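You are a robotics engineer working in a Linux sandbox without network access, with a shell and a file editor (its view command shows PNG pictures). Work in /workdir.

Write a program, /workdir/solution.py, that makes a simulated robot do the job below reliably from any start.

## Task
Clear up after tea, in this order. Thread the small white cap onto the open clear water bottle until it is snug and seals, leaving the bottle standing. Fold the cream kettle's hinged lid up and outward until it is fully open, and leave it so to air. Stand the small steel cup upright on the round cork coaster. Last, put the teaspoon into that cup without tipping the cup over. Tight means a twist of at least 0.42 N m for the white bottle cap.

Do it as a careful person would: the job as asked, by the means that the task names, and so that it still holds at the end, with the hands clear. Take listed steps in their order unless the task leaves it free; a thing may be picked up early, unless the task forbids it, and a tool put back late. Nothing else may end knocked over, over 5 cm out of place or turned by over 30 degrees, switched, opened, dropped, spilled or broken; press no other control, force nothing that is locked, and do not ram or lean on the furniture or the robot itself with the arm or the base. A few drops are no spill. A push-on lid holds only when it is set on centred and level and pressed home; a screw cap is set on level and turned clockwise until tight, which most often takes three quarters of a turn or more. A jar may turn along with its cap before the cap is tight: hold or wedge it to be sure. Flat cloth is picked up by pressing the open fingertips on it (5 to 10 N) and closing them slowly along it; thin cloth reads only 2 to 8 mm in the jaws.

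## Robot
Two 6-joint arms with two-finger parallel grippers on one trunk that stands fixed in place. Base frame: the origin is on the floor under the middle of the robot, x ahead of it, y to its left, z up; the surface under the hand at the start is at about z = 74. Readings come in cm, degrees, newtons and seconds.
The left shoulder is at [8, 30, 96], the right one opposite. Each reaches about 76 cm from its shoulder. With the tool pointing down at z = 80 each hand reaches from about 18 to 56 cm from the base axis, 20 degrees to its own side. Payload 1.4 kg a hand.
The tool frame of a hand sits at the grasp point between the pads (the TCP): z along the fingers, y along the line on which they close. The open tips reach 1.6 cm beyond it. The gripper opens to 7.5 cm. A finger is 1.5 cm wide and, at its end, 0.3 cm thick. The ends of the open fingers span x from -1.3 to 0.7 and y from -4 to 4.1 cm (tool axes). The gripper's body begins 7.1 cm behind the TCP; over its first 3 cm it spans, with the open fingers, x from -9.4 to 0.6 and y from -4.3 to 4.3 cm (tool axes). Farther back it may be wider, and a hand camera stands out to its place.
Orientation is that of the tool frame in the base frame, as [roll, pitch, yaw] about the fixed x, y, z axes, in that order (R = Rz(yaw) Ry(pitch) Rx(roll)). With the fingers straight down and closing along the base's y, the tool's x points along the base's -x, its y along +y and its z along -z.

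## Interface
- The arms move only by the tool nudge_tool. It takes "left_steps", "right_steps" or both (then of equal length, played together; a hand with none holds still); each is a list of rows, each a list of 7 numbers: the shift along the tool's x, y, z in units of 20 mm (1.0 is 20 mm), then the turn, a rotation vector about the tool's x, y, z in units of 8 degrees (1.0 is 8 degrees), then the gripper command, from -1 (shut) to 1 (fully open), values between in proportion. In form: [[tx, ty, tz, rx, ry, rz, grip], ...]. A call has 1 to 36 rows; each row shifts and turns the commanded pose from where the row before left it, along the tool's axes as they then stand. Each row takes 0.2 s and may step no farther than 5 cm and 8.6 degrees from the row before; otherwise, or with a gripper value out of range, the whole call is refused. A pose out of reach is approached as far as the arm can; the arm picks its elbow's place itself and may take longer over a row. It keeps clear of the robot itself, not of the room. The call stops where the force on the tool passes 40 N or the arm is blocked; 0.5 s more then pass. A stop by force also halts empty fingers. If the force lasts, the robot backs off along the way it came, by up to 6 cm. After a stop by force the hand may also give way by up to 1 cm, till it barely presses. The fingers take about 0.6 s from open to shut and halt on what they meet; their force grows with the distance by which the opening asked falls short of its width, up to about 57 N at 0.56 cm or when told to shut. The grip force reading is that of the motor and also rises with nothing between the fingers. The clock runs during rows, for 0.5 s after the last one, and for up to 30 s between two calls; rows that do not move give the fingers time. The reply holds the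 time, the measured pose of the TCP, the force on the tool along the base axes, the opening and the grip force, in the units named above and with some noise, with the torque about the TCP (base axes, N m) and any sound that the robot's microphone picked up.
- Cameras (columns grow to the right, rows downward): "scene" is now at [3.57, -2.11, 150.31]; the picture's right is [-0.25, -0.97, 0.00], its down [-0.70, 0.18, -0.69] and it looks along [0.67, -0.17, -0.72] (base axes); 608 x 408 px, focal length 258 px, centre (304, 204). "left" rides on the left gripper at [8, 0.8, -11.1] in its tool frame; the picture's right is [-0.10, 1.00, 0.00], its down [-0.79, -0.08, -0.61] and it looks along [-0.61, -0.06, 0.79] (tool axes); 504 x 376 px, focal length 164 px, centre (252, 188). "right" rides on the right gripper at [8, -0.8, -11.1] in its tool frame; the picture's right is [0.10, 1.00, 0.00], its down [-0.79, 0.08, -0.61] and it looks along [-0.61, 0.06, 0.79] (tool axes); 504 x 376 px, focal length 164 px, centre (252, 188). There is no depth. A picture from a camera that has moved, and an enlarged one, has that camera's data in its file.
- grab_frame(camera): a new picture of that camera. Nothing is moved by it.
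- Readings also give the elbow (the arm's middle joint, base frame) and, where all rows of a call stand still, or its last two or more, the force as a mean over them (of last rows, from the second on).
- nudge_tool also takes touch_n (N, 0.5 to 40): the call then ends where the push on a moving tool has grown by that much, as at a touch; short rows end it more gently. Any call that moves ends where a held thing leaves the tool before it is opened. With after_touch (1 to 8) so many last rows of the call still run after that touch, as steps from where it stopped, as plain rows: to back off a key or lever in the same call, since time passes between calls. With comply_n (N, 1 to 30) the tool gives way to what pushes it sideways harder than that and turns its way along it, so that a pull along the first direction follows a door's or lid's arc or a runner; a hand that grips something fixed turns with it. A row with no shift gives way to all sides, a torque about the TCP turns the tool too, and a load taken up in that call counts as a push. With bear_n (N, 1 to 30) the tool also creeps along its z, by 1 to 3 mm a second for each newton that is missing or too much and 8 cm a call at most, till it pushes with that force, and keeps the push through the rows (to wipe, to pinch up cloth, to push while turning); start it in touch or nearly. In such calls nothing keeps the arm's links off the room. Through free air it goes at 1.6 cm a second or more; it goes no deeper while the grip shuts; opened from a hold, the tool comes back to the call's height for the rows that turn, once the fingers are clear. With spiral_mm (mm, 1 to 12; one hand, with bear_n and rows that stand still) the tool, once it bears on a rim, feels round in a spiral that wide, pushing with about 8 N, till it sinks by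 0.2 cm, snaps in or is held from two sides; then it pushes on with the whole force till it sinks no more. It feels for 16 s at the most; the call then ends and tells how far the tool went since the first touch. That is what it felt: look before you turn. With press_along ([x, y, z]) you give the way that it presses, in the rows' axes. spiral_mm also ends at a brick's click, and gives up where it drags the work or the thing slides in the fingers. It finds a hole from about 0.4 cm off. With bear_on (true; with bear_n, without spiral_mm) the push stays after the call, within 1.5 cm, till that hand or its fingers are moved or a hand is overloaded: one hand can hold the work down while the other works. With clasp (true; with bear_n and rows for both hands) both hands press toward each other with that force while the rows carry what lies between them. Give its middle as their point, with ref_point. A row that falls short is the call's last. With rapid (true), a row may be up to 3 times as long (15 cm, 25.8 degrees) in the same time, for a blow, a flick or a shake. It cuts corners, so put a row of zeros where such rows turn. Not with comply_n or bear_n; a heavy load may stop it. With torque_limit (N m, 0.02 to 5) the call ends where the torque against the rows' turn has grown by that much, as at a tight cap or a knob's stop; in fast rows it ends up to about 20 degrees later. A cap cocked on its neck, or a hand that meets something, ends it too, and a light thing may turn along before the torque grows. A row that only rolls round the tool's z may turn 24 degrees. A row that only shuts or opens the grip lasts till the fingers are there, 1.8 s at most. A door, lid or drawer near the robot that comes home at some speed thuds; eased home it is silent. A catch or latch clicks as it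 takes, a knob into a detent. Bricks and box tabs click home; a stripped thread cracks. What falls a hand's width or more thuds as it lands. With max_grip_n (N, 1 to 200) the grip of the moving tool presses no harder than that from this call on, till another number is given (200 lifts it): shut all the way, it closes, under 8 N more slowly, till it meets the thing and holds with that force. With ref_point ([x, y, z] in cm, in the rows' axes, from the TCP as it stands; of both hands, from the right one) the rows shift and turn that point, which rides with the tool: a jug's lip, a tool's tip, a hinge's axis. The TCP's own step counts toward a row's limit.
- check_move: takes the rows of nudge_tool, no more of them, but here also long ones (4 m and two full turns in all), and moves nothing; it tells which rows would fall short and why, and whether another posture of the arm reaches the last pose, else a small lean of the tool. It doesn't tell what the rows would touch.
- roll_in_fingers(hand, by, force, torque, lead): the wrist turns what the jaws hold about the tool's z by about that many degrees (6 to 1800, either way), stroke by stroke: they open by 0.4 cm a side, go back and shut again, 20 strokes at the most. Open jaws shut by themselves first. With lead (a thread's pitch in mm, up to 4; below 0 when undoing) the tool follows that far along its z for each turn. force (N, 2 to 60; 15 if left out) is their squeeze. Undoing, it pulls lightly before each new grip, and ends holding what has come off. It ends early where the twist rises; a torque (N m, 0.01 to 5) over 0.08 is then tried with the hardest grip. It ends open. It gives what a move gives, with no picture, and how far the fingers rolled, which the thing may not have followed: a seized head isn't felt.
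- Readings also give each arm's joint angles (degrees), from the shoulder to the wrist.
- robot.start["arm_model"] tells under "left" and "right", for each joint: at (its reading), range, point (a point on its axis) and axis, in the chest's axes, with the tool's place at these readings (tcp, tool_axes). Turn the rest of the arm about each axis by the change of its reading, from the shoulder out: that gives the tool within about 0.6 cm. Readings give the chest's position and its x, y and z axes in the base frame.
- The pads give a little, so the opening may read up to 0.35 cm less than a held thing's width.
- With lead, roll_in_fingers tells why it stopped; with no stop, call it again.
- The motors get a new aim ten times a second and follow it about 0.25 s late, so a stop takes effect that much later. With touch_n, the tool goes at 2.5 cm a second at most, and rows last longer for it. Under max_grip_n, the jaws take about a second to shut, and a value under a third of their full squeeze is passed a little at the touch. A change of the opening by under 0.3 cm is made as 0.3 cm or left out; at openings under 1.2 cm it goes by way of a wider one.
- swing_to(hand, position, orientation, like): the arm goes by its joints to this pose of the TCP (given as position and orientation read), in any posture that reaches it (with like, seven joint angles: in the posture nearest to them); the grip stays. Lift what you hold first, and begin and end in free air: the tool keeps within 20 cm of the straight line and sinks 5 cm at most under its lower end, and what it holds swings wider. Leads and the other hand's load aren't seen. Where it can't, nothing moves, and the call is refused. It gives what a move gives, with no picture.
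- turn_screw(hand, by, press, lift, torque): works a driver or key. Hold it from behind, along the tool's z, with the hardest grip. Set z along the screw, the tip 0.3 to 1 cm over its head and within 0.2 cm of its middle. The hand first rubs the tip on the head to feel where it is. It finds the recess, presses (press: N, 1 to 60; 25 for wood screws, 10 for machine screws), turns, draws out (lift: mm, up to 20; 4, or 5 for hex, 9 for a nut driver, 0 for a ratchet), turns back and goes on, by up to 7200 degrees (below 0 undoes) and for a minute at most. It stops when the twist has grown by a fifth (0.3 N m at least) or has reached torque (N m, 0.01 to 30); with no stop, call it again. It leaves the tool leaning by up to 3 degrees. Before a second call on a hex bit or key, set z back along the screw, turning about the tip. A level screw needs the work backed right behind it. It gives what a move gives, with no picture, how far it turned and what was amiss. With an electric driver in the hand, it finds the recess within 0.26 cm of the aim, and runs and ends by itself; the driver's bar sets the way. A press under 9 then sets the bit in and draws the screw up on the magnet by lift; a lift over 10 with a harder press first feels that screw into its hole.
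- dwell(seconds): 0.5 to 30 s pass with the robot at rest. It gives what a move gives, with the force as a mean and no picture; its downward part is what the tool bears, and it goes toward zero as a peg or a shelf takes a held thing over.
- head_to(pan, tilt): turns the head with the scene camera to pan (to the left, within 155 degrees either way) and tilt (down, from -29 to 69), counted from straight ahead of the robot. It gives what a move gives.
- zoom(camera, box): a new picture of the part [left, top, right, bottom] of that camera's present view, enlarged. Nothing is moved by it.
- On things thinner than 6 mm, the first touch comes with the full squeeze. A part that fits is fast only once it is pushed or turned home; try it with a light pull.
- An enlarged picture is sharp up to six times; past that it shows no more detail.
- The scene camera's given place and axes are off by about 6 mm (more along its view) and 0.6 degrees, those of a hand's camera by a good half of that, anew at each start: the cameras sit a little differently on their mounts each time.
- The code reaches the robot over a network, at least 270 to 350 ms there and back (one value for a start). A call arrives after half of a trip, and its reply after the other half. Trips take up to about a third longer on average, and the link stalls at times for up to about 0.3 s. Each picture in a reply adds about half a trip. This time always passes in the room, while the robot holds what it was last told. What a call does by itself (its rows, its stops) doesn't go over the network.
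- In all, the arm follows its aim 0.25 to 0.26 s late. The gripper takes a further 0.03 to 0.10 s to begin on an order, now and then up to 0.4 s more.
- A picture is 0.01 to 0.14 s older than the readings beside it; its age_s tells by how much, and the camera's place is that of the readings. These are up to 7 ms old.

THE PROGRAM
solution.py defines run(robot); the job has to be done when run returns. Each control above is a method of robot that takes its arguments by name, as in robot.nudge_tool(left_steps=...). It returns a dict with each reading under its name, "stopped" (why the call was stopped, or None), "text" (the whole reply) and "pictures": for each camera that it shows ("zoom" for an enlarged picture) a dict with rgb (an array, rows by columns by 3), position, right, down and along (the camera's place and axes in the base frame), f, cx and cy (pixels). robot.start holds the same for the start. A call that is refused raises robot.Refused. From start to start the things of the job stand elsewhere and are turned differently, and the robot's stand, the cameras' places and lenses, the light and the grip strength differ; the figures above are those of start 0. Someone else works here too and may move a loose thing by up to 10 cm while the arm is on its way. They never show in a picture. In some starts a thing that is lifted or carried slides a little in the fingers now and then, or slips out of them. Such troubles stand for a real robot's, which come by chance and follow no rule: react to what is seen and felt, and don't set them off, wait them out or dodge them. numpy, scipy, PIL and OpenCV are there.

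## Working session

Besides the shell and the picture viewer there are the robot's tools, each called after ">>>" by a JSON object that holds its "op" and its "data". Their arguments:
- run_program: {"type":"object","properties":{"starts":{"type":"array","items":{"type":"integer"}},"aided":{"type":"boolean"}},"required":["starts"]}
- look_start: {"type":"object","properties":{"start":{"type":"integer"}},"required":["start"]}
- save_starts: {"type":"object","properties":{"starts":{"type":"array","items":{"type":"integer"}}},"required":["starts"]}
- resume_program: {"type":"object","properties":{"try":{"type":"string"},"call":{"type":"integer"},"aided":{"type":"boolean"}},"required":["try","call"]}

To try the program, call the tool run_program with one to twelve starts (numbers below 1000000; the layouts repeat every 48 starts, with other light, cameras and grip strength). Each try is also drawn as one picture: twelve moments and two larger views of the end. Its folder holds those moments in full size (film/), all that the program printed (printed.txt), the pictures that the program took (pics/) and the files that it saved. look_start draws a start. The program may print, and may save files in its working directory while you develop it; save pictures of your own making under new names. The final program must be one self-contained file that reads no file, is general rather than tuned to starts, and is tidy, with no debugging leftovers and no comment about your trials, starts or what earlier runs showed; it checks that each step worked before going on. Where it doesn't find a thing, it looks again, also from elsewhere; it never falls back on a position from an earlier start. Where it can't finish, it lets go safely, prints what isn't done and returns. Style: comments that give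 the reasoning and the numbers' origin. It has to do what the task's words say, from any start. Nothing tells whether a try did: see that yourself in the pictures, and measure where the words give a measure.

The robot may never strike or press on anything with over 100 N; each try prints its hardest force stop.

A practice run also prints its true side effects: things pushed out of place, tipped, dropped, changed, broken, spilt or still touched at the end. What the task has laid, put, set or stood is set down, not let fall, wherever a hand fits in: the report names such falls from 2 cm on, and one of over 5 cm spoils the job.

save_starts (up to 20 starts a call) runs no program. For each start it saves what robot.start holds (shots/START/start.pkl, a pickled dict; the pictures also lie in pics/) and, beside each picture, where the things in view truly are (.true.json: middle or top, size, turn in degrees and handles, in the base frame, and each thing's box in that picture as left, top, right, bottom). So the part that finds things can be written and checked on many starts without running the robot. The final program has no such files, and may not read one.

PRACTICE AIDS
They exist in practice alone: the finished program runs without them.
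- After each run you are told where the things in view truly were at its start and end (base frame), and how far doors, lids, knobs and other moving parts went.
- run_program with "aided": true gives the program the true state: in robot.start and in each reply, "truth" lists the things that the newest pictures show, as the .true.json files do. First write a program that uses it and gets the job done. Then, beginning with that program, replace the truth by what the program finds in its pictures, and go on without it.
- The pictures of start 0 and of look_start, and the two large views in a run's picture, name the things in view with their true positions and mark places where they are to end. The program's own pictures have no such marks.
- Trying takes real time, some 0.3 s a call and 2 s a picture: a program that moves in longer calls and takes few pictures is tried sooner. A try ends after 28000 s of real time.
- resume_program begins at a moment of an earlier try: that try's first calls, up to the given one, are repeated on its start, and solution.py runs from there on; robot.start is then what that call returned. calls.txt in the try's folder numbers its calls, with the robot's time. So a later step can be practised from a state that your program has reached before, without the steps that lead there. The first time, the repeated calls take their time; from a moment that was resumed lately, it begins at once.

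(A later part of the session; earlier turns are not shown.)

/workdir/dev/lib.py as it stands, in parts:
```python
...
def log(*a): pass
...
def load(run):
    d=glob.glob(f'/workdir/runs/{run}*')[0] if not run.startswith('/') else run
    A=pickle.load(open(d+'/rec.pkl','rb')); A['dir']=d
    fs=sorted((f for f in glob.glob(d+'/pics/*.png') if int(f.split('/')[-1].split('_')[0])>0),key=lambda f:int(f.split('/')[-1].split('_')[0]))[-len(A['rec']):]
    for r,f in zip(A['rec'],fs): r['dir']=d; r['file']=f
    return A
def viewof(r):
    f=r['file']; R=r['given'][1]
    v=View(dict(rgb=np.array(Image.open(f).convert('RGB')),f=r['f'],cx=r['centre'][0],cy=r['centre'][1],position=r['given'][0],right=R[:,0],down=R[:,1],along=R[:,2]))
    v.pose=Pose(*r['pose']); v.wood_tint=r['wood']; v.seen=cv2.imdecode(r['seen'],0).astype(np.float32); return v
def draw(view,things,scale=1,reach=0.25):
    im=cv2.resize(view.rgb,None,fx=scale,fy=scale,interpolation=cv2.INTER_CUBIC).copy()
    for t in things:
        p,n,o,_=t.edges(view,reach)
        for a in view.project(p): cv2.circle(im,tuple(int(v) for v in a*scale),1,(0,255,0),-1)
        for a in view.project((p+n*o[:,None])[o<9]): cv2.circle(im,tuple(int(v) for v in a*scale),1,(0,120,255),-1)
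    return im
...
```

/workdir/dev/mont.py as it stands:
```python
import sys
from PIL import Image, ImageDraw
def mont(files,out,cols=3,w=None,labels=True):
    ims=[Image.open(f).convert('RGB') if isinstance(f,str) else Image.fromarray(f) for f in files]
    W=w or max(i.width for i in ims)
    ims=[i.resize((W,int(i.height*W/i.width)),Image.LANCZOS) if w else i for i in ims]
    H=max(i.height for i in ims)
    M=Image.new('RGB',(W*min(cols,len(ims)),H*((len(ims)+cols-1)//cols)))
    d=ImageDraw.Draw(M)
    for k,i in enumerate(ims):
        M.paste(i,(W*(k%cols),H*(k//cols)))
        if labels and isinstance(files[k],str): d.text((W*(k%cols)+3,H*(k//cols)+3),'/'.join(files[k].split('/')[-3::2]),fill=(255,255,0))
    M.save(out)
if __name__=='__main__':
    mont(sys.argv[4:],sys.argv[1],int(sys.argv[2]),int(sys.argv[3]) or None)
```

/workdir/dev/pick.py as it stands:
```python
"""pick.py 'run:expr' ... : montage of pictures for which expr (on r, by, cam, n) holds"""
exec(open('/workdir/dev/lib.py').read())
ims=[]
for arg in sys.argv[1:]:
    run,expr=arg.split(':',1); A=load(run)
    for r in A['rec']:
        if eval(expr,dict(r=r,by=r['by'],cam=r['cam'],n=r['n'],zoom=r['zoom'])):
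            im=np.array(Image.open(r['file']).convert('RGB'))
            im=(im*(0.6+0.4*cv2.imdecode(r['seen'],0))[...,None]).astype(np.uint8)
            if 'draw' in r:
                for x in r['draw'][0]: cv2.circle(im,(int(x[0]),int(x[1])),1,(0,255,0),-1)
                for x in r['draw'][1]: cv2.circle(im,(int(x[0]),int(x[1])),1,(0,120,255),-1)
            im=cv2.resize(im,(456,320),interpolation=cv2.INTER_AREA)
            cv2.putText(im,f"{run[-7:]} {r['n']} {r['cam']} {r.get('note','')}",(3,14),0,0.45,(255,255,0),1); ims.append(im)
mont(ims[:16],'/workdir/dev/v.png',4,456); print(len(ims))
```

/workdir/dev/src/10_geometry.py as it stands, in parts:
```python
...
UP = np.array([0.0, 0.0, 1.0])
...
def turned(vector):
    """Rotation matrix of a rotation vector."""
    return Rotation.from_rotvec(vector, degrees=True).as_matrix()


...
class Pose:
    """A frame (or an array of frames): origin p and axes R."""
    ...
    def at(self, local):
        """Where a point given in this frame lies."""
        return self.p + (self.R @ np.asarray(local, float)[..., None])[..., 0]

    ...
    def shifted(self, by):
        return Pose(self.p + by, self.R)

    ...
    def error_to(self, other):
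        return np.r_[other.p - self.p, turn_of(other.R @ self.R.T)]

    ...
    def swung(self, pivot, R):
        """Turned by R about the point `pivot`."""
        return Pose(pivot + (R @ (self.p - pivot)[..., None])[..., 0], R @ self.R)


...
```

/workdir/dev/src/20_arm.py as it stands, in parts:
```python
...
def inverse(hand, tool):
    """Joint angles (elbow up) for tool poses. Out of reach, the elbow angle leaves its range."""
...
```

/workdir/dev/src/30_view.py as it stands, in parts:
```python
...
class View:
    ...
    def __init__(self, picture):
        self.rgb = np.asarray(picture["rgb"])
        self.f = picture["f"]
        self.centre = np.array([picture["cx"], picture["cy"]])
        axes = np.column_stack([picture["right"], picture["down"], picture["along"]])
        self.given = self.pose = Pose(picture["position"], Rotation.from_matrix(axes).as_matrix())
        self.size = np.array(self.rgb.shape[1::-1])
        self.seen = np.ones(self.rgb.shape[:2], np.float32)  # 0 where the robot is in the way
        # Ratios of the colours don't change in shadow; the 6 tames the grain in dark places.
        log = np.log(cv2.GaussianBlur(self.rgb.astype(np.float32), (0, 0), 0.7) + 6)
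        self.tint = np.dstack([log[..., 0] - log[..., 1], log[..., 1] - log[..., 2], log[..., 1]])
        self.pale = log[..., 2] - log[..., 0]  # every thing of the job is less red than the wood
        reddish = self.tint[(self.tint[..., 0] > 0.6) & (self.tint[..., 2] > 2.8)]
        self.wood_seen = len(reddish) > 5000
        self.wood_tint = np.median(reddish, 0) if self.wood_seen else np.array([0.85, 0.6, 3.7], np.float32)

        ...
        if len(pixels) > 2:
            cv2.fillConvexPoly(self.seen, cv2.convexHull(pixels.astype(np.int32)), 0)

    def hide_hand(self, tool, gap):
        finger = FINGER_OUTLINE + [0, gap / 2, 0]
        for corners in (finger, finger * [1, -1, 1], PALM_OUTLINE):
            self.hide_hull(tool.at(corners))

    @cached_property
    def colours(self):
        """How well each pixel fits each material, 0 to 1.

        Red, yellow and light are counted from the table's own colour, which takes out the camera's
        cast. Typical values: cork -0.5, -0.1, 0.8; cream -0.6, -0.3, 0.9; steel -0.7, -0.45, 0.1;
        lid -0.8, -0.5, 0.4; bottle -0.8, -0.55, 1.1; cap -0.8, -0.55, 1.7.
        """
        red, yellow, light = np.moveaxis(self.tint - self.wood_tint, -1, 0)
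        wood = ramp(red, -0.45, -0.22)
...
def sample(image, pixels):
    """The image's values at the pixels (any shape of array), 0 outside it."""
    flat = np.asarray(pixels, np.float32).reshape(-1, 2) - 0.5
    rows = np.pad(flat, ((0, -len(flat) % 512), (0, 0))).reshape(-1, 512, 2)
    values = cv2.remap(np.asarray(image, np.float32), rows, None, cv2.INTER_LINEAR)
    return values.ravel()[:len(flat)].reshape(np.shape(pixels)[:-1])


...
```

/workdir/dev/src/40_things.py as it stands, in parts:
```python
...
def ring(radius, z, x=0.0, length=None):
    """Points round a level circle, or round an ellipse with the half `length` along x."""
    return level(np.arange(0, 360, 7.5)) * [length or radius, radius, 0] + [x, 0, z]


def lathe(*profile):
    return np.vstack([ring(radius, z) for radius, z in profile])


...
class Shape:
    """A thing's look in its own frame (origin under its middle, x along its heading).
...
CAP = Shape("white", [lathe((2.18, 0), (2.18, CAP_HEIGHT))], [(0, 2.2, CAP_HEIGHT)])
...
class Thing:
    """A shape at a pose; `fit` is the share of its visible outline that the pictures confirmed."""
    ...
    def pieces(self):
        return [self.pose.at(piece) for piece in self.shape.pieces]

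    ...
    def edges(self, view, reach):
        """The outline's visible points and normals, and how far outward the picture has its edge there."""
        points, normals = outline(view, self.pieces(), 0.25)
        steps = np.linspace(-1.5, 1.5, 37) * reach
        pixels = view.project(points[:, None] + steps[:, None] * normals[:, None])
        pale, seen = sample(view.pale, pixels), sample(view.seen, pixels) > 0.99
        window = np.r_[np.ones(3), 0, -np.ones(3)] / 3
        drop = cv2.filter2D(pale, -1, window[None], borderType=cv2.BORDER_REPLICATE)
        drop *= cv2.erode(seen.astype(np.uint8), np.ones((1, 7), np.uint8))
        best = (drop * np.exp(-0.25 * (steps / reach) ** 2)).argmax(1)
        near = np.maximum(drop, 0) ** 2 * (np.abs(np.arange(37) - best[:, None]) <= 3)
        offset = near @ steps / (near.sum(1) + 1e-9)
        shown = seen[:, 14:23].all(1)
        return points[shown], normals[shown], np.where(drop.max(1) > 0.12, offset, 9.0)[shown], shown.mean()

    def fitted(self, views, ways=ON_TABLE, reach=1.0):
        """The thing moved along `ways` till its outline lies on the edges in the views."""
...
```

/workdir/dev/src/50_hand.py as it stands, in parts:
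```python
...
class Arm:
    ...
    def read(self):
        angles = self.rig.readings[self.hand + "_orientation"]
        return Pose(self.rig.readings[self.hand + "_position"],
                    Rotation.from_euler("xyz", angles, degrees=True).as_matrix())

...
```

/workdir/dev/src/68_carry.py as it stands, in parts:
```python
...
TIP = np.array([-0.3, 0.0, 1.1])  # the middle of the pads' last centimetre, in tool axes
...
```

```bash
cd /workdir; ls runs | tail -30; for d in runs/023* runs/024*; do [ -f $d/rec.pkl ] && echo $d && grep -h "in hand cap" $d/log.txt | cut -c1-200; done
```

```text
016_start6
017_start4
017_start6
018_start4
018_start6
019_start18
019_start20
019_start28
019_start35
020_start28
021_start18
021_start28
022_start18
022_start28
023_start0
023_start1
023_start3
024_start10
024_start11
024_start12
024_start13
024_start2
024_start3
024_start4
024_start5
024_start6
024_start7
024_start8
024_start9
025_start35
runs/023_start0
in hand cap 4.17 0.90625 0.5925925925925926 [-0.24 -0.01  0.   -0.    0.55 -0.  ] [55.62 15.88 76.57] white bottle cap:[54.7, 16.1, 77.4] y-180.0 t1
in hand cap 4.17 0.8888888888888888 0.5 [-0.24 -0.01 -0.    0.    0.45  0.  ] [46.29  2.24 95.26] white bottle cap:[45.7, 2.3, 96.1] y179.0 t0
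in hand cap 4.17 0.65 0.2962962962962963 [-0.17  0.01 -0.04 -0.   -0.85 -0.  ] [46.48  2.06 91.89] white bottle cap:[45.7, 2.0, 92.8] y179.0 t1
in hand cap 4.2 0.0 0.0 [ 0. -0.  0.  0. -0.  0.] [46.19  2.46 90.18] white bottle cap:[45.4, 2.4, 91.3] y33.0 t1
runs/023_start1
in hand cap 4.18 1.0 0.6140350877192983 [-0.15 -0.18 -0.04  0.    0.09 -0.  ] [54.39 26.27 76.46] white bottle cap:[54.0, 25.8, 77.3] y-180.0 t0
in hand cap 4.18 0.8 0.27586206896551724 [-0.11 -0.11 -0.07 -0.   -0.4  -0.  ] [44.93 25.67 94.65] white bottle cap:[44.5, 25.3, 95.5] y-160.0 t0
in hand cap 4.18 0.8 0.27586206896551724 [-0.12 -0.1  -0.07 -0.   -0.39  0.  ] [44.99 25.56 91.73] white bottle cap:[44.6, 25.3, 92.8] y-160.0 t1
in hand cap 4.18 0.0 0.0 [ 0.  0.  0. -0. -0.  0.] [44.94 25.61 90.45] white bottle cap:[44.8, 25.3, 91.3] y106.0 t1
runs/023_start3
in hand cap 4.19 1.0 0.5862068965517241 [-0.09  0.07 -0.05  0.    0.1  -0.  ] [38.22 19.55 76.87] white bottle cap:[38.8, 19.2, 77.6] y-135.0 t0
in hand cap 4.19 0.85 0.29310344827586204 [-0.09  0.06 -0.05 -0.   -0.08  0.  ] [40.82  8.7  95.06] white bottle cap:[41.2, 8.4, 95.8] y-86.0 t1
in hand cap 4.19 0.8 0.27586206896551724 [-0.11  0.05 -0.03  0.    0.04  0.  ] [41.22  8.66 91.97] white bottle cap:[41.6, 8.3, 92.8] y-86.0 t1
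in hand cap 4.19 0.0 0.0 [-0.  0. -0. -0.  0. -0.] [41.16  8.65 90.57] white bottle cap:[41.8, 8.8, 91.4] y165.0 t1
runs/024_start11
in hand cap 4.16 1.0 0.5789473684210527 [0.14 0.06 0.09 0.   0.51 0.  ] [50.46 19.64 76.46] white bottle cap:[50.6, 18.9, 77.1] y-180.0 t1
in hand cap 4.16 0.75 0.2631578947368421 [0.17 0.04 0.07 0.   0.33 0.  ] [41.05 19.8  94.77] white bottle cap:[41.1, 19.2, 95.4] y176.0 t1
in hand cap 4.16 0.05 0.05263157894736842 [ 0.07 -0.    0.03 -0.    0.12 -0.  ] [41.29 19.66 91.03] white bottle cap:[41.4, 19.2, 91.8] y177.0 t0
in hand cap 4.19 0.0 0.0 [-0. -0. -0. -0. -0. -0.] [41.04 19.77 90.53] white bottle cap:[41.6, 19.3, 91.3] y92.0 t0
runs/024_start12
in hand cap 4.2 0.7647058823529411 0.6538461538461539 [-0.    0.01 -0.03 -0.   -0.32  0.  ] [57.39 26.39 76.56] white bottle cap:[57.2, 26.0, 77.3] y180.0 t1
in hand cap 4.2 0.6285714285714286 0.6730769230769231 [-0.05 -0.02 -0.03  0.   -1.6   0.  ] [62.29 18.74 95.22] white bottle cap:[62.2, 18.4, 96.1] y-92.0 t1
in hand cap 4.2 0.0 0.0 [0. 0. 0. 0. 0. 0.] [62.56 18.56 91.03] white bottle cap:[62.5, 18.3, 91.8] y-92.0 t1
in hand cap 4.2 0.0 0.0 [ 0.  0. -0.  0. -0. -0.] [62.96 19.08 89.13] white bottle cap:[62.5, 18.7, 91.6] y-35.0 t3
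runs/024_start2
in hand cap 4.2 1.0 0.6538461538461539 [-0.08  0.1  -0.01 -0.   -0.24  0.  ] [55.99 16.24 76.74] white bottle cap:[55.3, 16.2, 77.6] y-180.0 t1
in hand cap 4.2 0.29411764705882354 0.6415094339622641 [-0.1   0.02 -0.03  0.   -2.67  0.  ] [56.77  4.45 94.88] white bottle cap:[55.8, 4.5, 94.9] y-129.0 t1
in hand cap 4.2 0.55 0.32075471698113206 [-1.02  0.   -0.25 -0.   -3.93 -0.  ] [56.89  4.22 91.  ] white bottle cap:[56.1, 4.4, 91.8] y-130.0 t1
in hand cap 4.2 0.0 0.057692307692307696 [ 0. -0.  0. -0.  0. -0.] [57.03  4.65 89.9 ] white bottle cap:[56.5, 4.7, 91.3] y133.0 t1
runs/024_start7
in hand cap 4.2 1.0 0.6964285714285714 [ 0.09 -0.06  0.02 -0.    0.88 -0.  ] [58.46 20.98 76.42] white bottle cap:[58.8, 21.0, 77.2] y180.0 t1
in hand cap 4.2 0.9565217391304348 0.4107142857142857 [ 0.1  -0.06  0.02 -0.    0.42 -0.  ] [47.8  19.19 94.66] white bottle cap:[48.1, 18.9, 95.4] y-123.0 t0
in hand cap 4.2 0.8 0.2857142857142857 [ 0.1  -0.03  0.02  0.    0.17  0.  ] [47.86 19.18 91.86] white bottle cap:[48.2, 18.9, 92.7] y-123.0 t1
in hand cap 4.18 0.0 0.0 [ 0.  0. -0.  0. -0.  0.] [47.91 19.2  90.09] white bottle cap:[48.4, 19.0, 91.3] y34.0 t1
runs/024_start9
in hand cap 4.18 1.0 0.5689655172413793 [-0.2  -0.08 -0.08 -0.   -0.32 -0.  ] [51.59 18.18 76.55] white bottle cap:[50.8, 17.5, 77.3] y180.0 t1
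in hand cap 4.18 0.85 0.29310344827586204 [-0.2  -0.07 -0.07  0.   -0.6  -0.  ] [42.73 16.41 94.68] white bottle cap:[41.9, 16.0, 95.5] y-173.0 t1
in hand cap 4.18 0.8 0.27586206896551724 [-0.19 -0.06 -0.07 -0.   -0.51  0.  ] [42.78 16.3  90.93] white bottle cap:[42.0, 15.8, 91.8] y-173.0 t0
in hand cap 4.18 0.0 0.0 [ 0.  0. -0.  0.  0.  0.] [42.74 16.28 90.42] white bottle cap:[42.2, 15.8, 91.3] y95.0 t1
```

```bash
cd /workdir; python3 dev/pick.py "024_start2:'in_hand' in by and cam!='scene'" "024_start12:'in_hand' in by and cam!='scene' and n<200" "024_start7:'in_hand' in by and cam!='scene' and ('stand_cup' in by or 'put_spoon' in by or 'take' in by)"; grep -h "in hand" runs/024_start2/log.txt | cut -c1-200
```

```text
21
in hand cap 4.2 1.0 0.6538461538461539 [-0.08  0.1  -0.01 -0.   -0.24  0.  ] [55.99 16.24 76.74] white bottle cap:[55.3, 16.2, 77.6] y-180.0 t1
in hand cap 4.2 0.29411764705882354 0.6415094339622641 [-0.1   0.02 -0.03  0.   -2.67  0.  ] [56.77  4.45 94.88] white bottle cap:[55.8, 4.5, 94.9] y-129.0 t1
in hand cap 4.2 0.55 0.32075471698113206 [-1.02  0.   -0.25 -0.   -3.93 -0.  ] [56.89  4.22 91.  ] white bottle cap:[56.1, 4.4, 91.8] y-130.0 t1
in hand cap 4.2 0.0 0.057692307692307696 [ 0. -0.  0. -0.  0. -0.] [57.03  4.65 89.9 ] white bottle cap:[56.5, 4.7, 91.3] y133.0 t1
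in hand cup 0.53 1.0 0.5833333333333334 [ 0.37 -0.29  0.8   0.    6.13 -0.  ] [ 53.31 -29.09  76.49] steel cup:[52.2, -29.1, 78.4] y-64.0 t8
in hand cup 0.49 0.84 0.5952380952380952 [ 0.18 -0.28  0.76  0.    4.28  0.  ] [ 47.19 -14.14  77.55] steel cup:[46.2, -14.4, 79.4] y-61.0 t7
in hand cup 0.49 1.0 0.5833333333333334 [ 0.38 -0.29  0.79  0.    6.32 -0.  ] [ 47.48 -14.14  75.52] steel cup:[46.4, -14.4, 77.5] y-61.0 t6
in hand spoon 0.0 0.7727272727272727 0.22 [ 0.02 -0.03  0.01  0.   -0.3  -0.  ] [ 34.04 -13.8   77.32] teaspoon:[32.9, -13.9, 74.7] y63.0 t5
in hand spoon 0.0 0.0 0.22 [-0.  0.  0. -0.  0.  0.] [ 49.48 -18.69  86.46] teaspoon:[32.9, -13.9, 74.7] y63.0 t5
in hand spoon 0.0 0.0 0.22 [ 0.  0.  0.  0. -0.  0.] [ 48.88 -17.43  79.37] teaspoon:[32.9, -13.9, 74.7] y63.0 t5
```

View /workdir/dev/v.png

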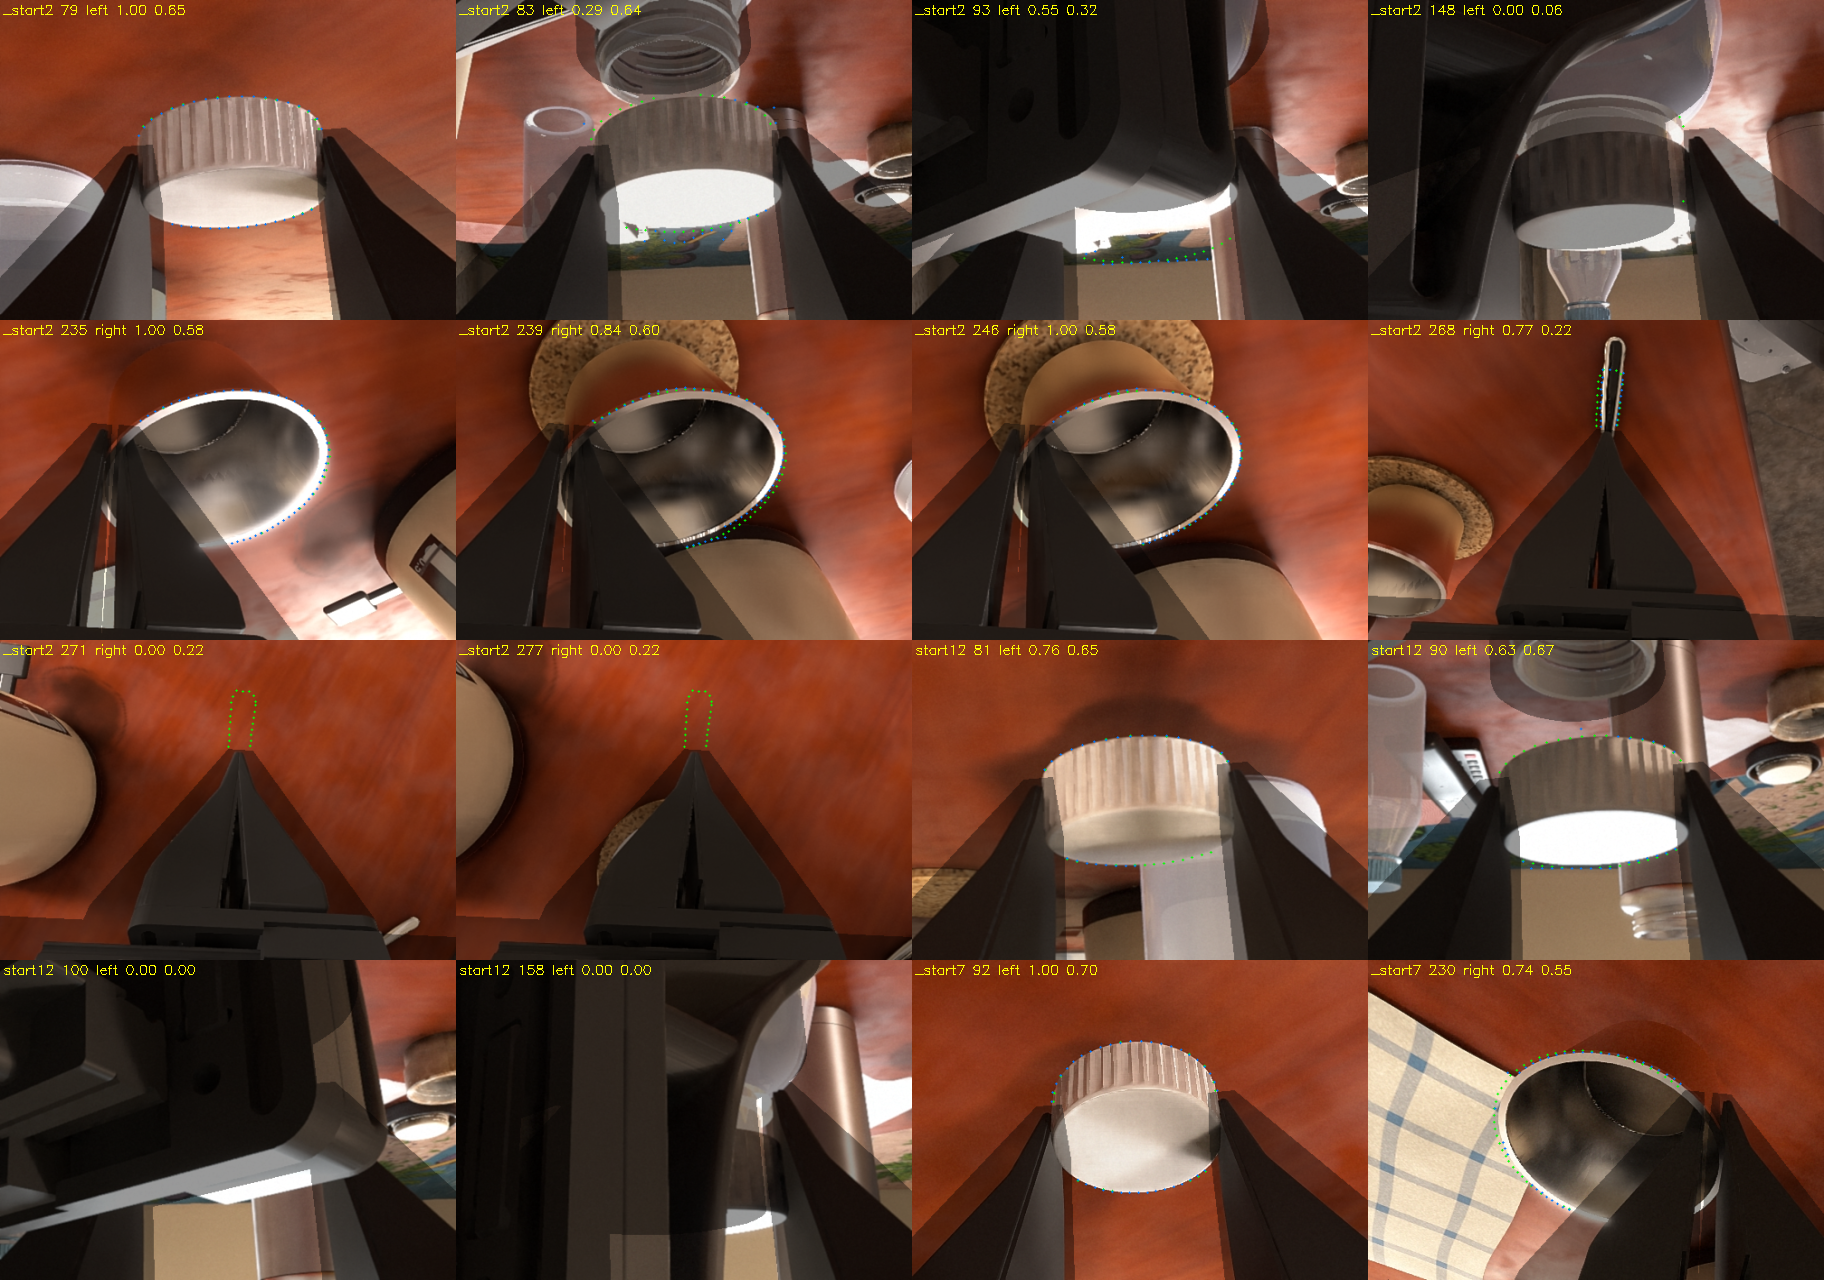

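```bash
cd /workdir; cp -r dev/src dev/src_v5; python3 - <<'E'
import re
p='dev/src/30_view.py'; s=open(p).read()
s=s.replace('''        self.pale = log[..., 2] - log[..., 0]  # every thing of the job is less red than the wood
''','''        self.pale = log[..., 2] - log[..., 0]  # every thing of the job is less red than the wood
        self.on_wood = True  # whether what is sought has the table behind it
''')
s=s.replace('''    @cached_property
    def colours(self):''','''    def edge_strength(self, pixels):
        """How much the picture changes along rows of pixels that lead out of a thing."""
        window = np.r_[np.ones(3), 0, -np.ones(3)][None] / 3
        paler, lighter = (cv2.filter2D(sample(image, pixels), -1, window, borderType=cv2.BORDER_REPLICATE)
                          for image in (self.pale, self.tint[..., 2]))
        # Before other backgrounds any change counts, and a strong one not much more than a weak one.
        return paler if self.on_wood else 0.4 * np.sqrt(np.hypot(paler, 0.6 * lighter))

    @cached_property
    def colours(self):''')
open(p,'w').write(s)
p='dev/src/40_things.py'; s=open(p).read()
s=s.replace('''        pale, seen = sample(view.pale, pixels), sample(view.seen, pixels) > 0.99
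        window = np.r_[np.ones(3), 0, -np.ones(3)] / 3
        drop = cv2.filter2D(pale, -1, window[None], borderType=cv2.BORDER_REPLICATE)
        drop *= cv2.erode(seen.astype(np.uint8), np.ones((1, 7), np.uint8))
''','''        seen = sample(view.seen, pixels) > 0.99
        drop = view.edge_strength(pixels) * cv2.erode(seen.astype(np.uint8), np.ones((1, 7), np.uint8))
''')
open(p,'w').write(s)
E
cat > dev/t14.py <<'E'
exec(open('/workdir/dev/lib.py').read())
# any-edge in-hand fits, with false initial guesses
class Open(list): pass
_outline=outline
def outline(view,pieces,spacing):
    if len(pieces)==2 and len(pieces[1])==48 and len(pieces[0])==96:
        a=[_outline(view,[p],spacing) for p in pieces]
        return np.vstack([x[0] for x in a]),np.vstack([x[1] for x in a])
    return _outline(view,pieces,spacing)
HC=Shape("white",[lathe((2.18,0),(2.18,1.7)),ring(2.18,1.7)],CAP.posts)
ims=[]
for run in ['023_start0','023_start1','023_start3','024_start2','024_start7','024_start9','024_start11','024_start12']:
    A=load(run); R=[r for r in A['rec'] if 'in_hand' in r['by'] and 'cap_bottle' in r['by']+['cap_bottle']*('take' in r['by'] and r['n']<110) and r['cam']=='left'][:2]
    tool=Pose(*R[0]['arms']['left'][:2]); held=tool.inverse()@Pose(*R[0]['thing'])
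    for r in R:
        v=viewof(r); v.on_wood=False; tool=Pose(*r['arms']['left'][:2]); v.seen[:]=1; v.hide_hand(tool,r['arms']['left'][2])
        out=[]
        for shape in (CAP,HC):
          for dz,sw in ((0,0),(0.6,0),(0,6),(-0.5,-5)):
            g=(tool@held).swung(tool.at(TIP),turned(sw*tool.R[:,1])).shifted(dz*UP)
            x,y,z=tool.R.T
            swing=np.r_[np.radians(np.cross(y,g.p-tool.at(TIP))),y]
            ways=np.array([0.5*np.r_[x,0,0,0],0.15*np.r_[y,0,0,0],0.5*np.r_[z,0,0,0],6*swing])
            t=Thing(shape,g).fitted([v],ways,0.6)
            e=held.error_to(tool.inverse()@t.pose)
            out.append(f"{t.fit:.2f} {e[0]:5.2f} {e[2]:5.2f} {e[4]:4.1f}")
            if shape is HC and dz==0 and sw==0: ims.append(cv2.resize(draw(v,[t]),(456,320)))
        print(run[-7:],' | '.join(out[:4])); print('     HC',' | '.join(out[4:]))
mont(ims[:16],'/workdir/dev/v.png',4,456)
E
python3 dev/t14.py
```

```text
_start0 1.00 -0.04  0.06 -0.0 | 0.97  0.07 -0.11  1.1 | 0.97  0.04 -0.05  1.0 | 1.00 -0.20  0.29 -2.1
     HC 1.00 -0.03  0.05  0.1 | 1.00  0.03 -0.03  0.4 | 1.00 -0.01  0.01  0.4 | 1.00 -0.09  0.12 -0.3
_start0 0.74  0.32 -0.21 -5.1 | 1.00  0.08 -0.11  1.0 | 1.00  0.04 -0.06  0.9 | 0.74  0.16  0.05 -8.3
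     HC 1.00 -0.01  0.01  0.3 | 1.00  0.04 -0.06  0.6 | 1.00  0.01 -0.02  0.6 | 1.00 -0.07  0.09 -0.1
_start1 1.00 -0.06  0.05  0.7 | 0.94  0.04 -0.08  2.5 | 0.97  0.06 -0.07  4.1 | 1.00 -0.23  0.24 -4.4
     HC 0.92 -0.04  0.04  1.5 | 0.91  0.01 -0.03  2.0 | 0.94 -0.01  0.00  2.1 | 0.84 -0.01 -0.08 -16.7
_start1 1.00 -0.08  0.08 -0.1 | 1.00  0.02 -0.05  1.7 | 1.00  0.04 -0.06  3.5 | 1.00 -0.25  0.26 -5.3
     HC 0.97 -0.09  0.09 -0.3 | 0.94  0.00 -0.01  1.5 | 0.94 -0.01  0.00  1.9 | 0.91  0.10 -0.17 -15.7
_start3 1.00  0.01 -0.01  0.4 | 1.00  0.08 -0.10  1.9 | 1.00  0.09 -0.11  3.5 | 1.00 -0.13  0.15 -4.4
     HC 0.84  0.10 -0.16 -13.3 | 0.97  0.03 -0.04  0.0 | 0.97  0.02 -0.02  0.2 | 1.00 -0.07 -0.03 -17.8
_start3 1.00 -0.01  0.01  0.6 | 1.00  0.06 -0.08  2.0 | 0.97  0.09 -0.10  3.8 | 0.97 -0.15  0.16 -4.3
     HC 0.81  0.32 -0.37 -11.6 | 0.85  0.61 -0.65 -8.6 | 0.81  0.06 -0.07  3.1 | 1.00 -0.05 -0.06 -17.6
_start2 1.00  0.03 -0.04  0.3 | 1.00  0.09 -0.14  0.8 | 1.00  0.08 -0.12  0.9 | 1.00 -0.09  0.15 -0.9
     HC 0.94 -0.01  0.03 -0.2 | 0.94  0.05 -0.08  0.4 | 0.94  0.05 -0.07  0.5 | 0.94 -0.10  0.17 -1.1
_start2 0.97 -0.01  0.02 -0.0 | 0.76  0.05 -0.42 -3.9 | 0.94  0.03 -0.06  0.7 | 0.74 -0.10  0.30 -4.9
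     HC 0.94  0.02 -0.05  0.6 | 0.77  0.09 -0.51 -3.5 | 0.94  0.04 -0.07  0.8 | 0.95 -0.01 -0.00  0.3
_start7 1.00  0.00  0.00  0.2 | 1.00  0.08 -0.12  1.3 | 1.00  0.07 -0.10  1.7 | 1.00 -0.15  0.23 -2.6
     HC 1.00 -0.06  0.10 -1.2 | 1.00 -0.01  0.03 -0.8 | 1.00 -0.03  0.06 -0.8 | 0.77  0.14  0.01 -20.1
_start7 0.95 -0.00  0.01  0.1 | 0.92  0.08 -0.10  0.9 | 0.87  0.06 -0.08  2.2 | 0.95 -0.17  0.27 -3.7
     HC 0.93  0.02 -0.02  0.9 | 0.93  0.09 -0.12  1.3 | 0.97  0.03 -0.04  1.2 | 0.75  0.23 -0.08 -16.8
_start9 1.00  0.00 -0.01  0.1 | 1.00  0.10 -0.12  1.8 | 1.00  0.10 -0.11  2.8 | 1.00 -0.16  0.17 -4.6
     HC 0.79  0.04 -0.03 -6.4 | 0.71  0.53 -0.54 -10.4 | 0.98  0.09 -0.10  2.7 | 0.98 -0.07 -0.03 -18.2
_start9 0.88 -0.01  0.02  0.2 | 0.91  0.12 -0.13  1.7 | 0.88  0.09 -0.09  3.4 | 0.89 -0.17  0.19 -4.7
     HC 0.79  0.38 -0.38 -12.0 | 0.86  0.11 -0.12  2.8 | 0.88  0.06 -0.07  2.7 | 0.82  0.20 -0.23 -15.1
start11 1.00 -0.01  0.01  0.1 | 1.00  0.06 -0.08  1.5 | 1.00  0.09 -0.09  3.0 | 1.00 -0.15  0.17 -4.1
     HC 0.68  0.09 -0.09 -12.6 | 0.72  0.37 -0.37 -12.1 | 0.95 -0.00  0.02 -0.1 | 1.00 -0.08  0.01 -18.4
start11 1.00 -0.03  0.03  0.5 | 1.00  0.06 -0.08  2.3 | 1.00  0.09 -0.11  3.8 | 1.00 -0.19  0.20 -4.1
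     HC 0.85  0.19 -0.20 -12.7 | 0.79  0.51 -0.51 -10.3 | 0.89  0.02 -0.02  2.3 | 0.91 -0.05 -0.01 -17.8
start12 0.77  0.01 -0.01  0.2 | 0.75  0.08 -0.13  0.6 | 0.77  0.23  0.17  8.9 | 0.77 -0.10  0.16 -0.9
     HC 0.63  0.02 -0.03  0.4 | 0.66  0.08 -0.12  0.7 | 0.63  0.21  0.24  9.0 | 0.66 -0.08  0.12 -0.6
start12 1.00 -0.03  0.04  0.2 | 1.00  0.06 -0.10  0.9 | 1.00  0.04 -0.07  1.0 | 1.00 -0.13  0.18 -0.7
     HC 1.00 -0.01 -0.01  0.6 | 1.00  0.04 -0.07  0.8 | 1.00  0.02 -0.05  0.8 | 1.00 -0.04  0.03  0.4
```

View /workdir/dev/v.png

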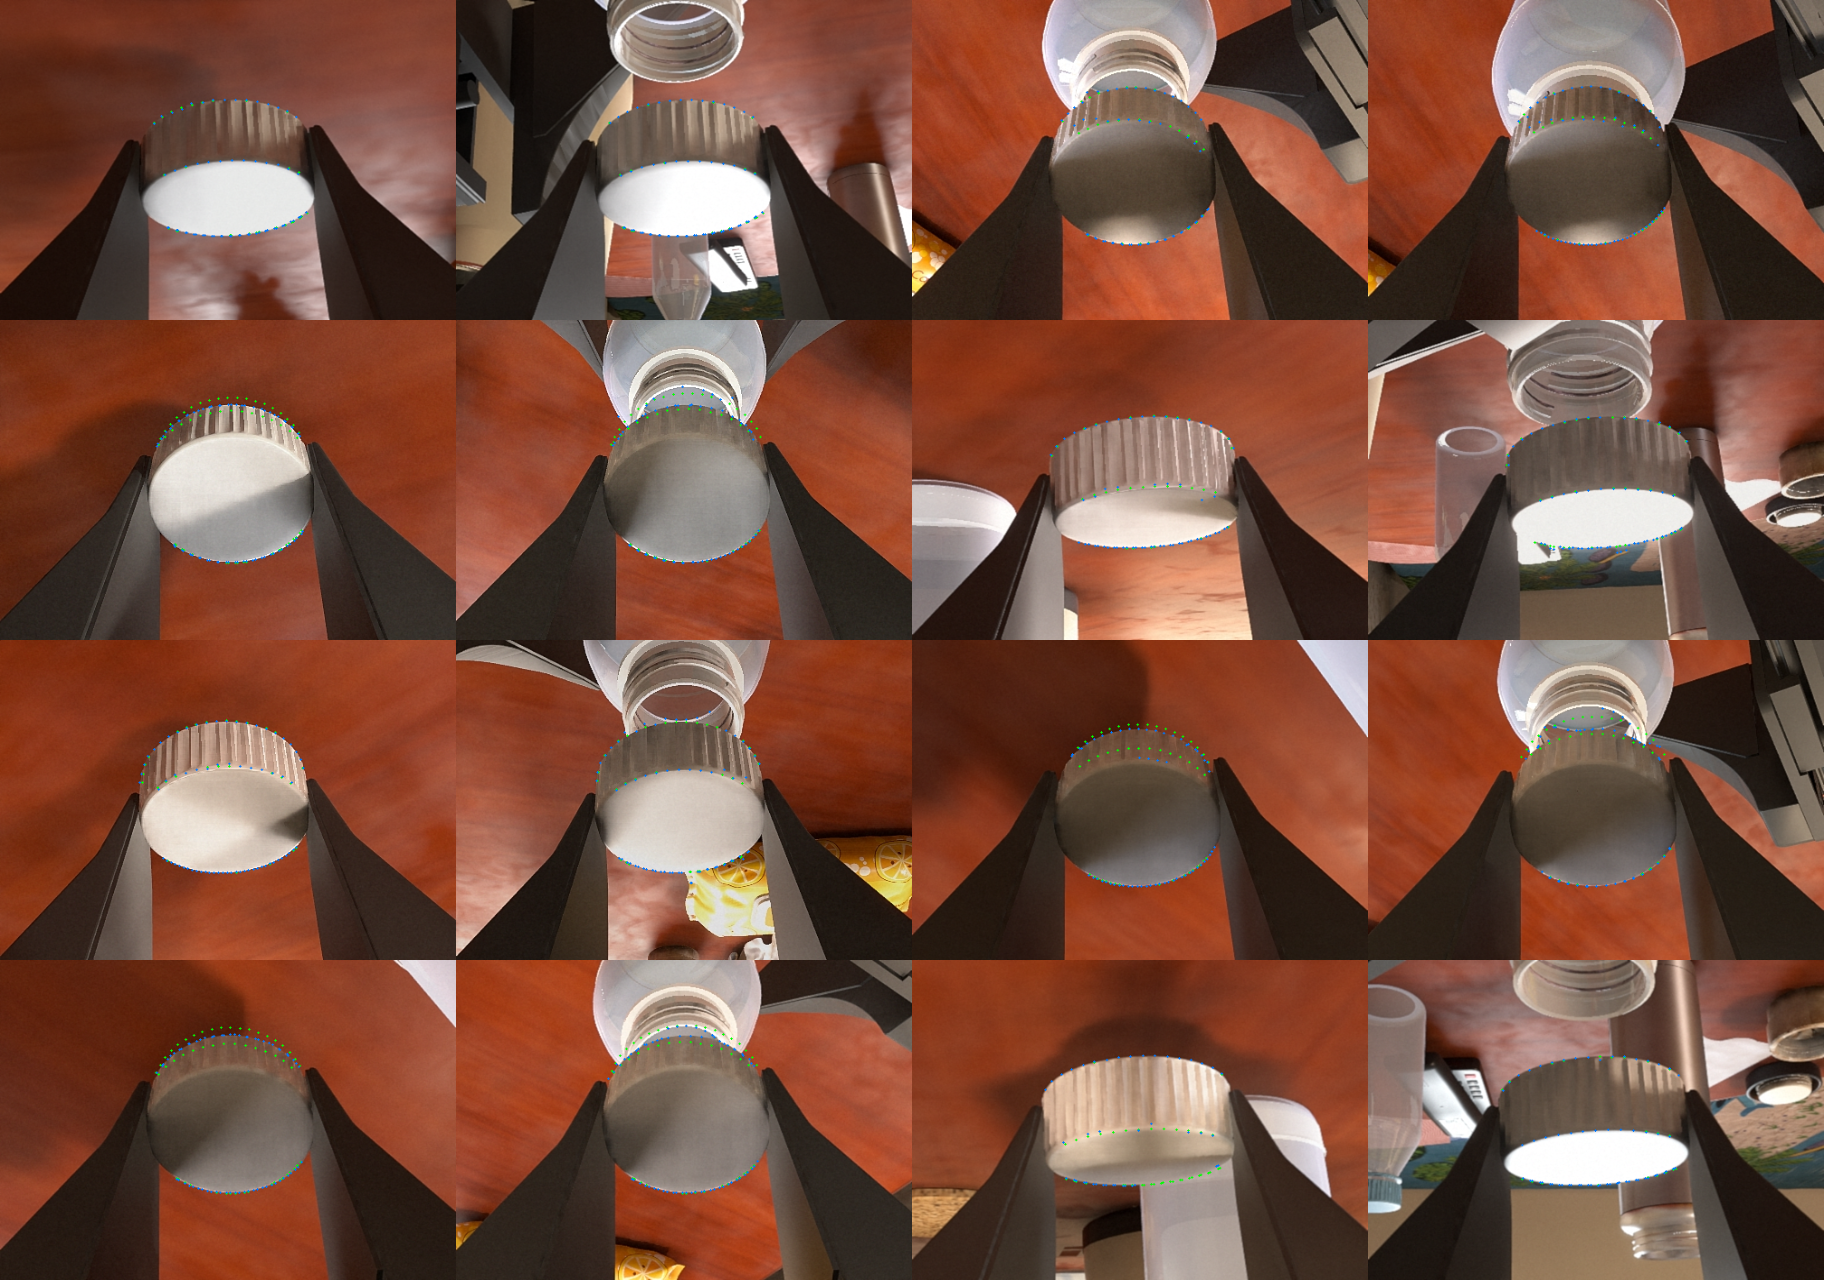

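```bash
cd /workdir; for d in runs/023* runs/024*; do [ -f $d/rec.pkl ] && grep -h "^again kettle\|^again bottle" $d/log.txt | sed "s|^|${d:9} |" | cut -c1-170; done; python3 dev/pick.py "023_start0:by[:2]==['close_up','open_kettle'] or (by[0]=='open_kettle') or ('look_again' in by and 'open_kettle' in by)" "023_start1:by[:2]==['close_up','open_kettle'] or (by[0]=='open_kettle') or ('look_again' in by and 'open_kettle' in by)" "024_start7:by[:2]==['close_up','open_kettle'] or (by[0]=='open_kettle')" "024_start9:by[:2]==['close_up','open_kettle'] or (by[0]=='open_kettle')" "024_start12:by[:2]==['close_up','open_kettle'] or (by[0]=='open_kettle')" "024_start2:by[:2]==['close_up','open_kettle'] or (by[0]=='open_kettle')" "024_start11:by[:2]==['close_up','open_kettle'] or (by[0]=='open_kettle')"
```

```text
start0 again bottle scene [46.04  2.16 74.  ] [46.04  2.17 74.  ] 1.0 1.0 water bottle:[45.2, 2.3, 82.9] y82.0 t0
start0 again bottle scene [46.04  2.17 74.  ] [46.18  2.15 74.  ] 0.8839285714285714 0.7887323943661971 water bottle:[45.2, 2.3, 83.0] y82.0 t0
start0 again kettle scene [ 65.71 -10.39  74.  ] [ 64.99 -10.28  74.  ] 0.6294642857142857 0.8235294117647058 kettle:[68.0, -10.0, 83.8] y0.0 t0
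start1 again bottle scene [44.55 25.34 74.  ] [44.49 25.33 74.  ] 0.8073394495412844 0.7315436241610739 water bottle:[44.0, 25.1, 82.9] y-85.0 t0
start1 again bottle scene [44.49 25.33 74.  ] [44.47 25.51 74.  ] 0.576271186440678 0.3959731543624161 water bottle:[44.0, 25.3, 83.0] y-84.0 t1
start1 again bottle scene [44.57 25.37 74.  ] [44.53 25.35 74.  ] 0.8055555555555556 0.7248322147651006 water bottle:[44.0, 25.1, 82.9] y-84.0 t0
start1 again bottle scene [44.53 25.35 74.  ] [44.49 25.52 74.  ] 0.5862068965517241 0.3918918918918919 water bottle:[44.0, 25.3, 83.0] y-83.0 t1
start1 again bottle scene [44.58 25.42 74.  ] [44.54 25.41 74.  ] 0.8148148148148148 0.7248322147651006 water bottle:[44.0, 25.2, 82.9] y-82.0 t0
start1 again bottle scene [44.54 25.41 74.  ] [44.47 25.7  74.  ] 0.5932203389830508 0.3959731543624161 water bottle:[44.0, 25.4, 83.0] y-81.0 t1
start1 again bottle scene [44.6  25.44 74.  ] [44.55 25.43 74.  ] 0.8090909090909091 0.738255033557047 water bottle:[44.0, 25.2, 82.9] y-81.0 t0
start1 again bottle scene [44.55 25.43 74.  ] [45.05 25.6  74.  ] 0.6333333333333333 0.40268456375838924 water bottle:[44.6, 25.4, 83.0] y-69.0 t1
start1 again kettle scene [64.77  0.1  74.  ] [64.77  0.13 74.  ] 0.916256157635468 0.7435897435897436 kettle:[67.1, 0.0, 83.8] y0.0 t0
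start3 again bottle scene [40.88  8.82 74.  ] [40.88  8.82 74.  ] 1.0 1.0 water bottle:[41.3, 8.6, 82.9] y54.0 t0
start3 again bottle scene [40.88  8.82 74.  ] [40.99  8.85 74.  ] 0.8921568627450981 0.7338129496402878 water bottle:[41.3, 8.6, 83.0] y54.0 t0
start3 again kettle scene [64.11  8.17 74.  ] [63.34  8.14 74.  ] 0.5769230769230769 0.2746478873239437 kettle:[66.5, 10.1, 83.8] y45.0 t0
start11 again bottle scene [40.33 19.19 74.  ] [40.35 19.2  74.  ] 0.905982905982906 0.8181818181818182 water bottle:[40.5, 18.6, 82.9] y3.0 t0
start11 again kettle scene [61.08 -6.72 74.  ] [61.07 -6.71 74.  ] 0.921875 0.7032967032967034 kettle:[64.1, -7.1, 83.8] y0.0 t0
start12 again bottle scene [62.63 18.58 74.  ] [62.64 18.58 74.  ] 0.9758064516129032 0.779874213836478 water bottle:[62.4, 18.3, 82.9] y-105.0 t0
start12 again kettle scene [67.59  0.1  74.  ] [67.6   0.12 74.  ] 0.9209039548022598 0.6483516483516484 kettle:[70.5, 0.0, 83.8] y0.0 t0
start2 again bottle scene [56.9   4.27 74.  ] [56.89  4.27 74.  ] 1.0 0.881578947368421 water bottle:[56.1, 4.3, 82.9] y-26.0 t0
start2 again kettle scene [ 66.2  -10.11  74.  ] [ 66.2  -10.13  74.  ] 0.9378238341968912 0.7095588235294118 kettle:[68.5, -10.0, 83.8] y0.0 t0
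start7 again bottle scene [47.46 18.94 74.  ] [47.5  18.96 74.  ] 0.8421052631578947 0.7651006711409396 water bottle:[47.9, 19.0, 82.9] y147.0 t0
start7 again kettle scene [68.89 -5.28 74.  ] [68.89 -5.29 74.  ] 0.9128205128205128 0.7169117647058824 kettle:[72.3, -5.0, 83.8] y0.0 t0
start9 again bottle scene [42.58 16.05 74.  ] [42.61 16.06 74.  ] 0.9752066115702479 0.8461538461538461 water bottle:[41.8, 15.5, 82.9] y-170.0 t0
start9 again kettle scene [62.04 -8.12 74.  ] [62.04 -8.11 74.  ] 0.9528795811518325 0.7022058823529411 kettle:[64.1, -8.5, 83.8] y0.0 t0
16
```

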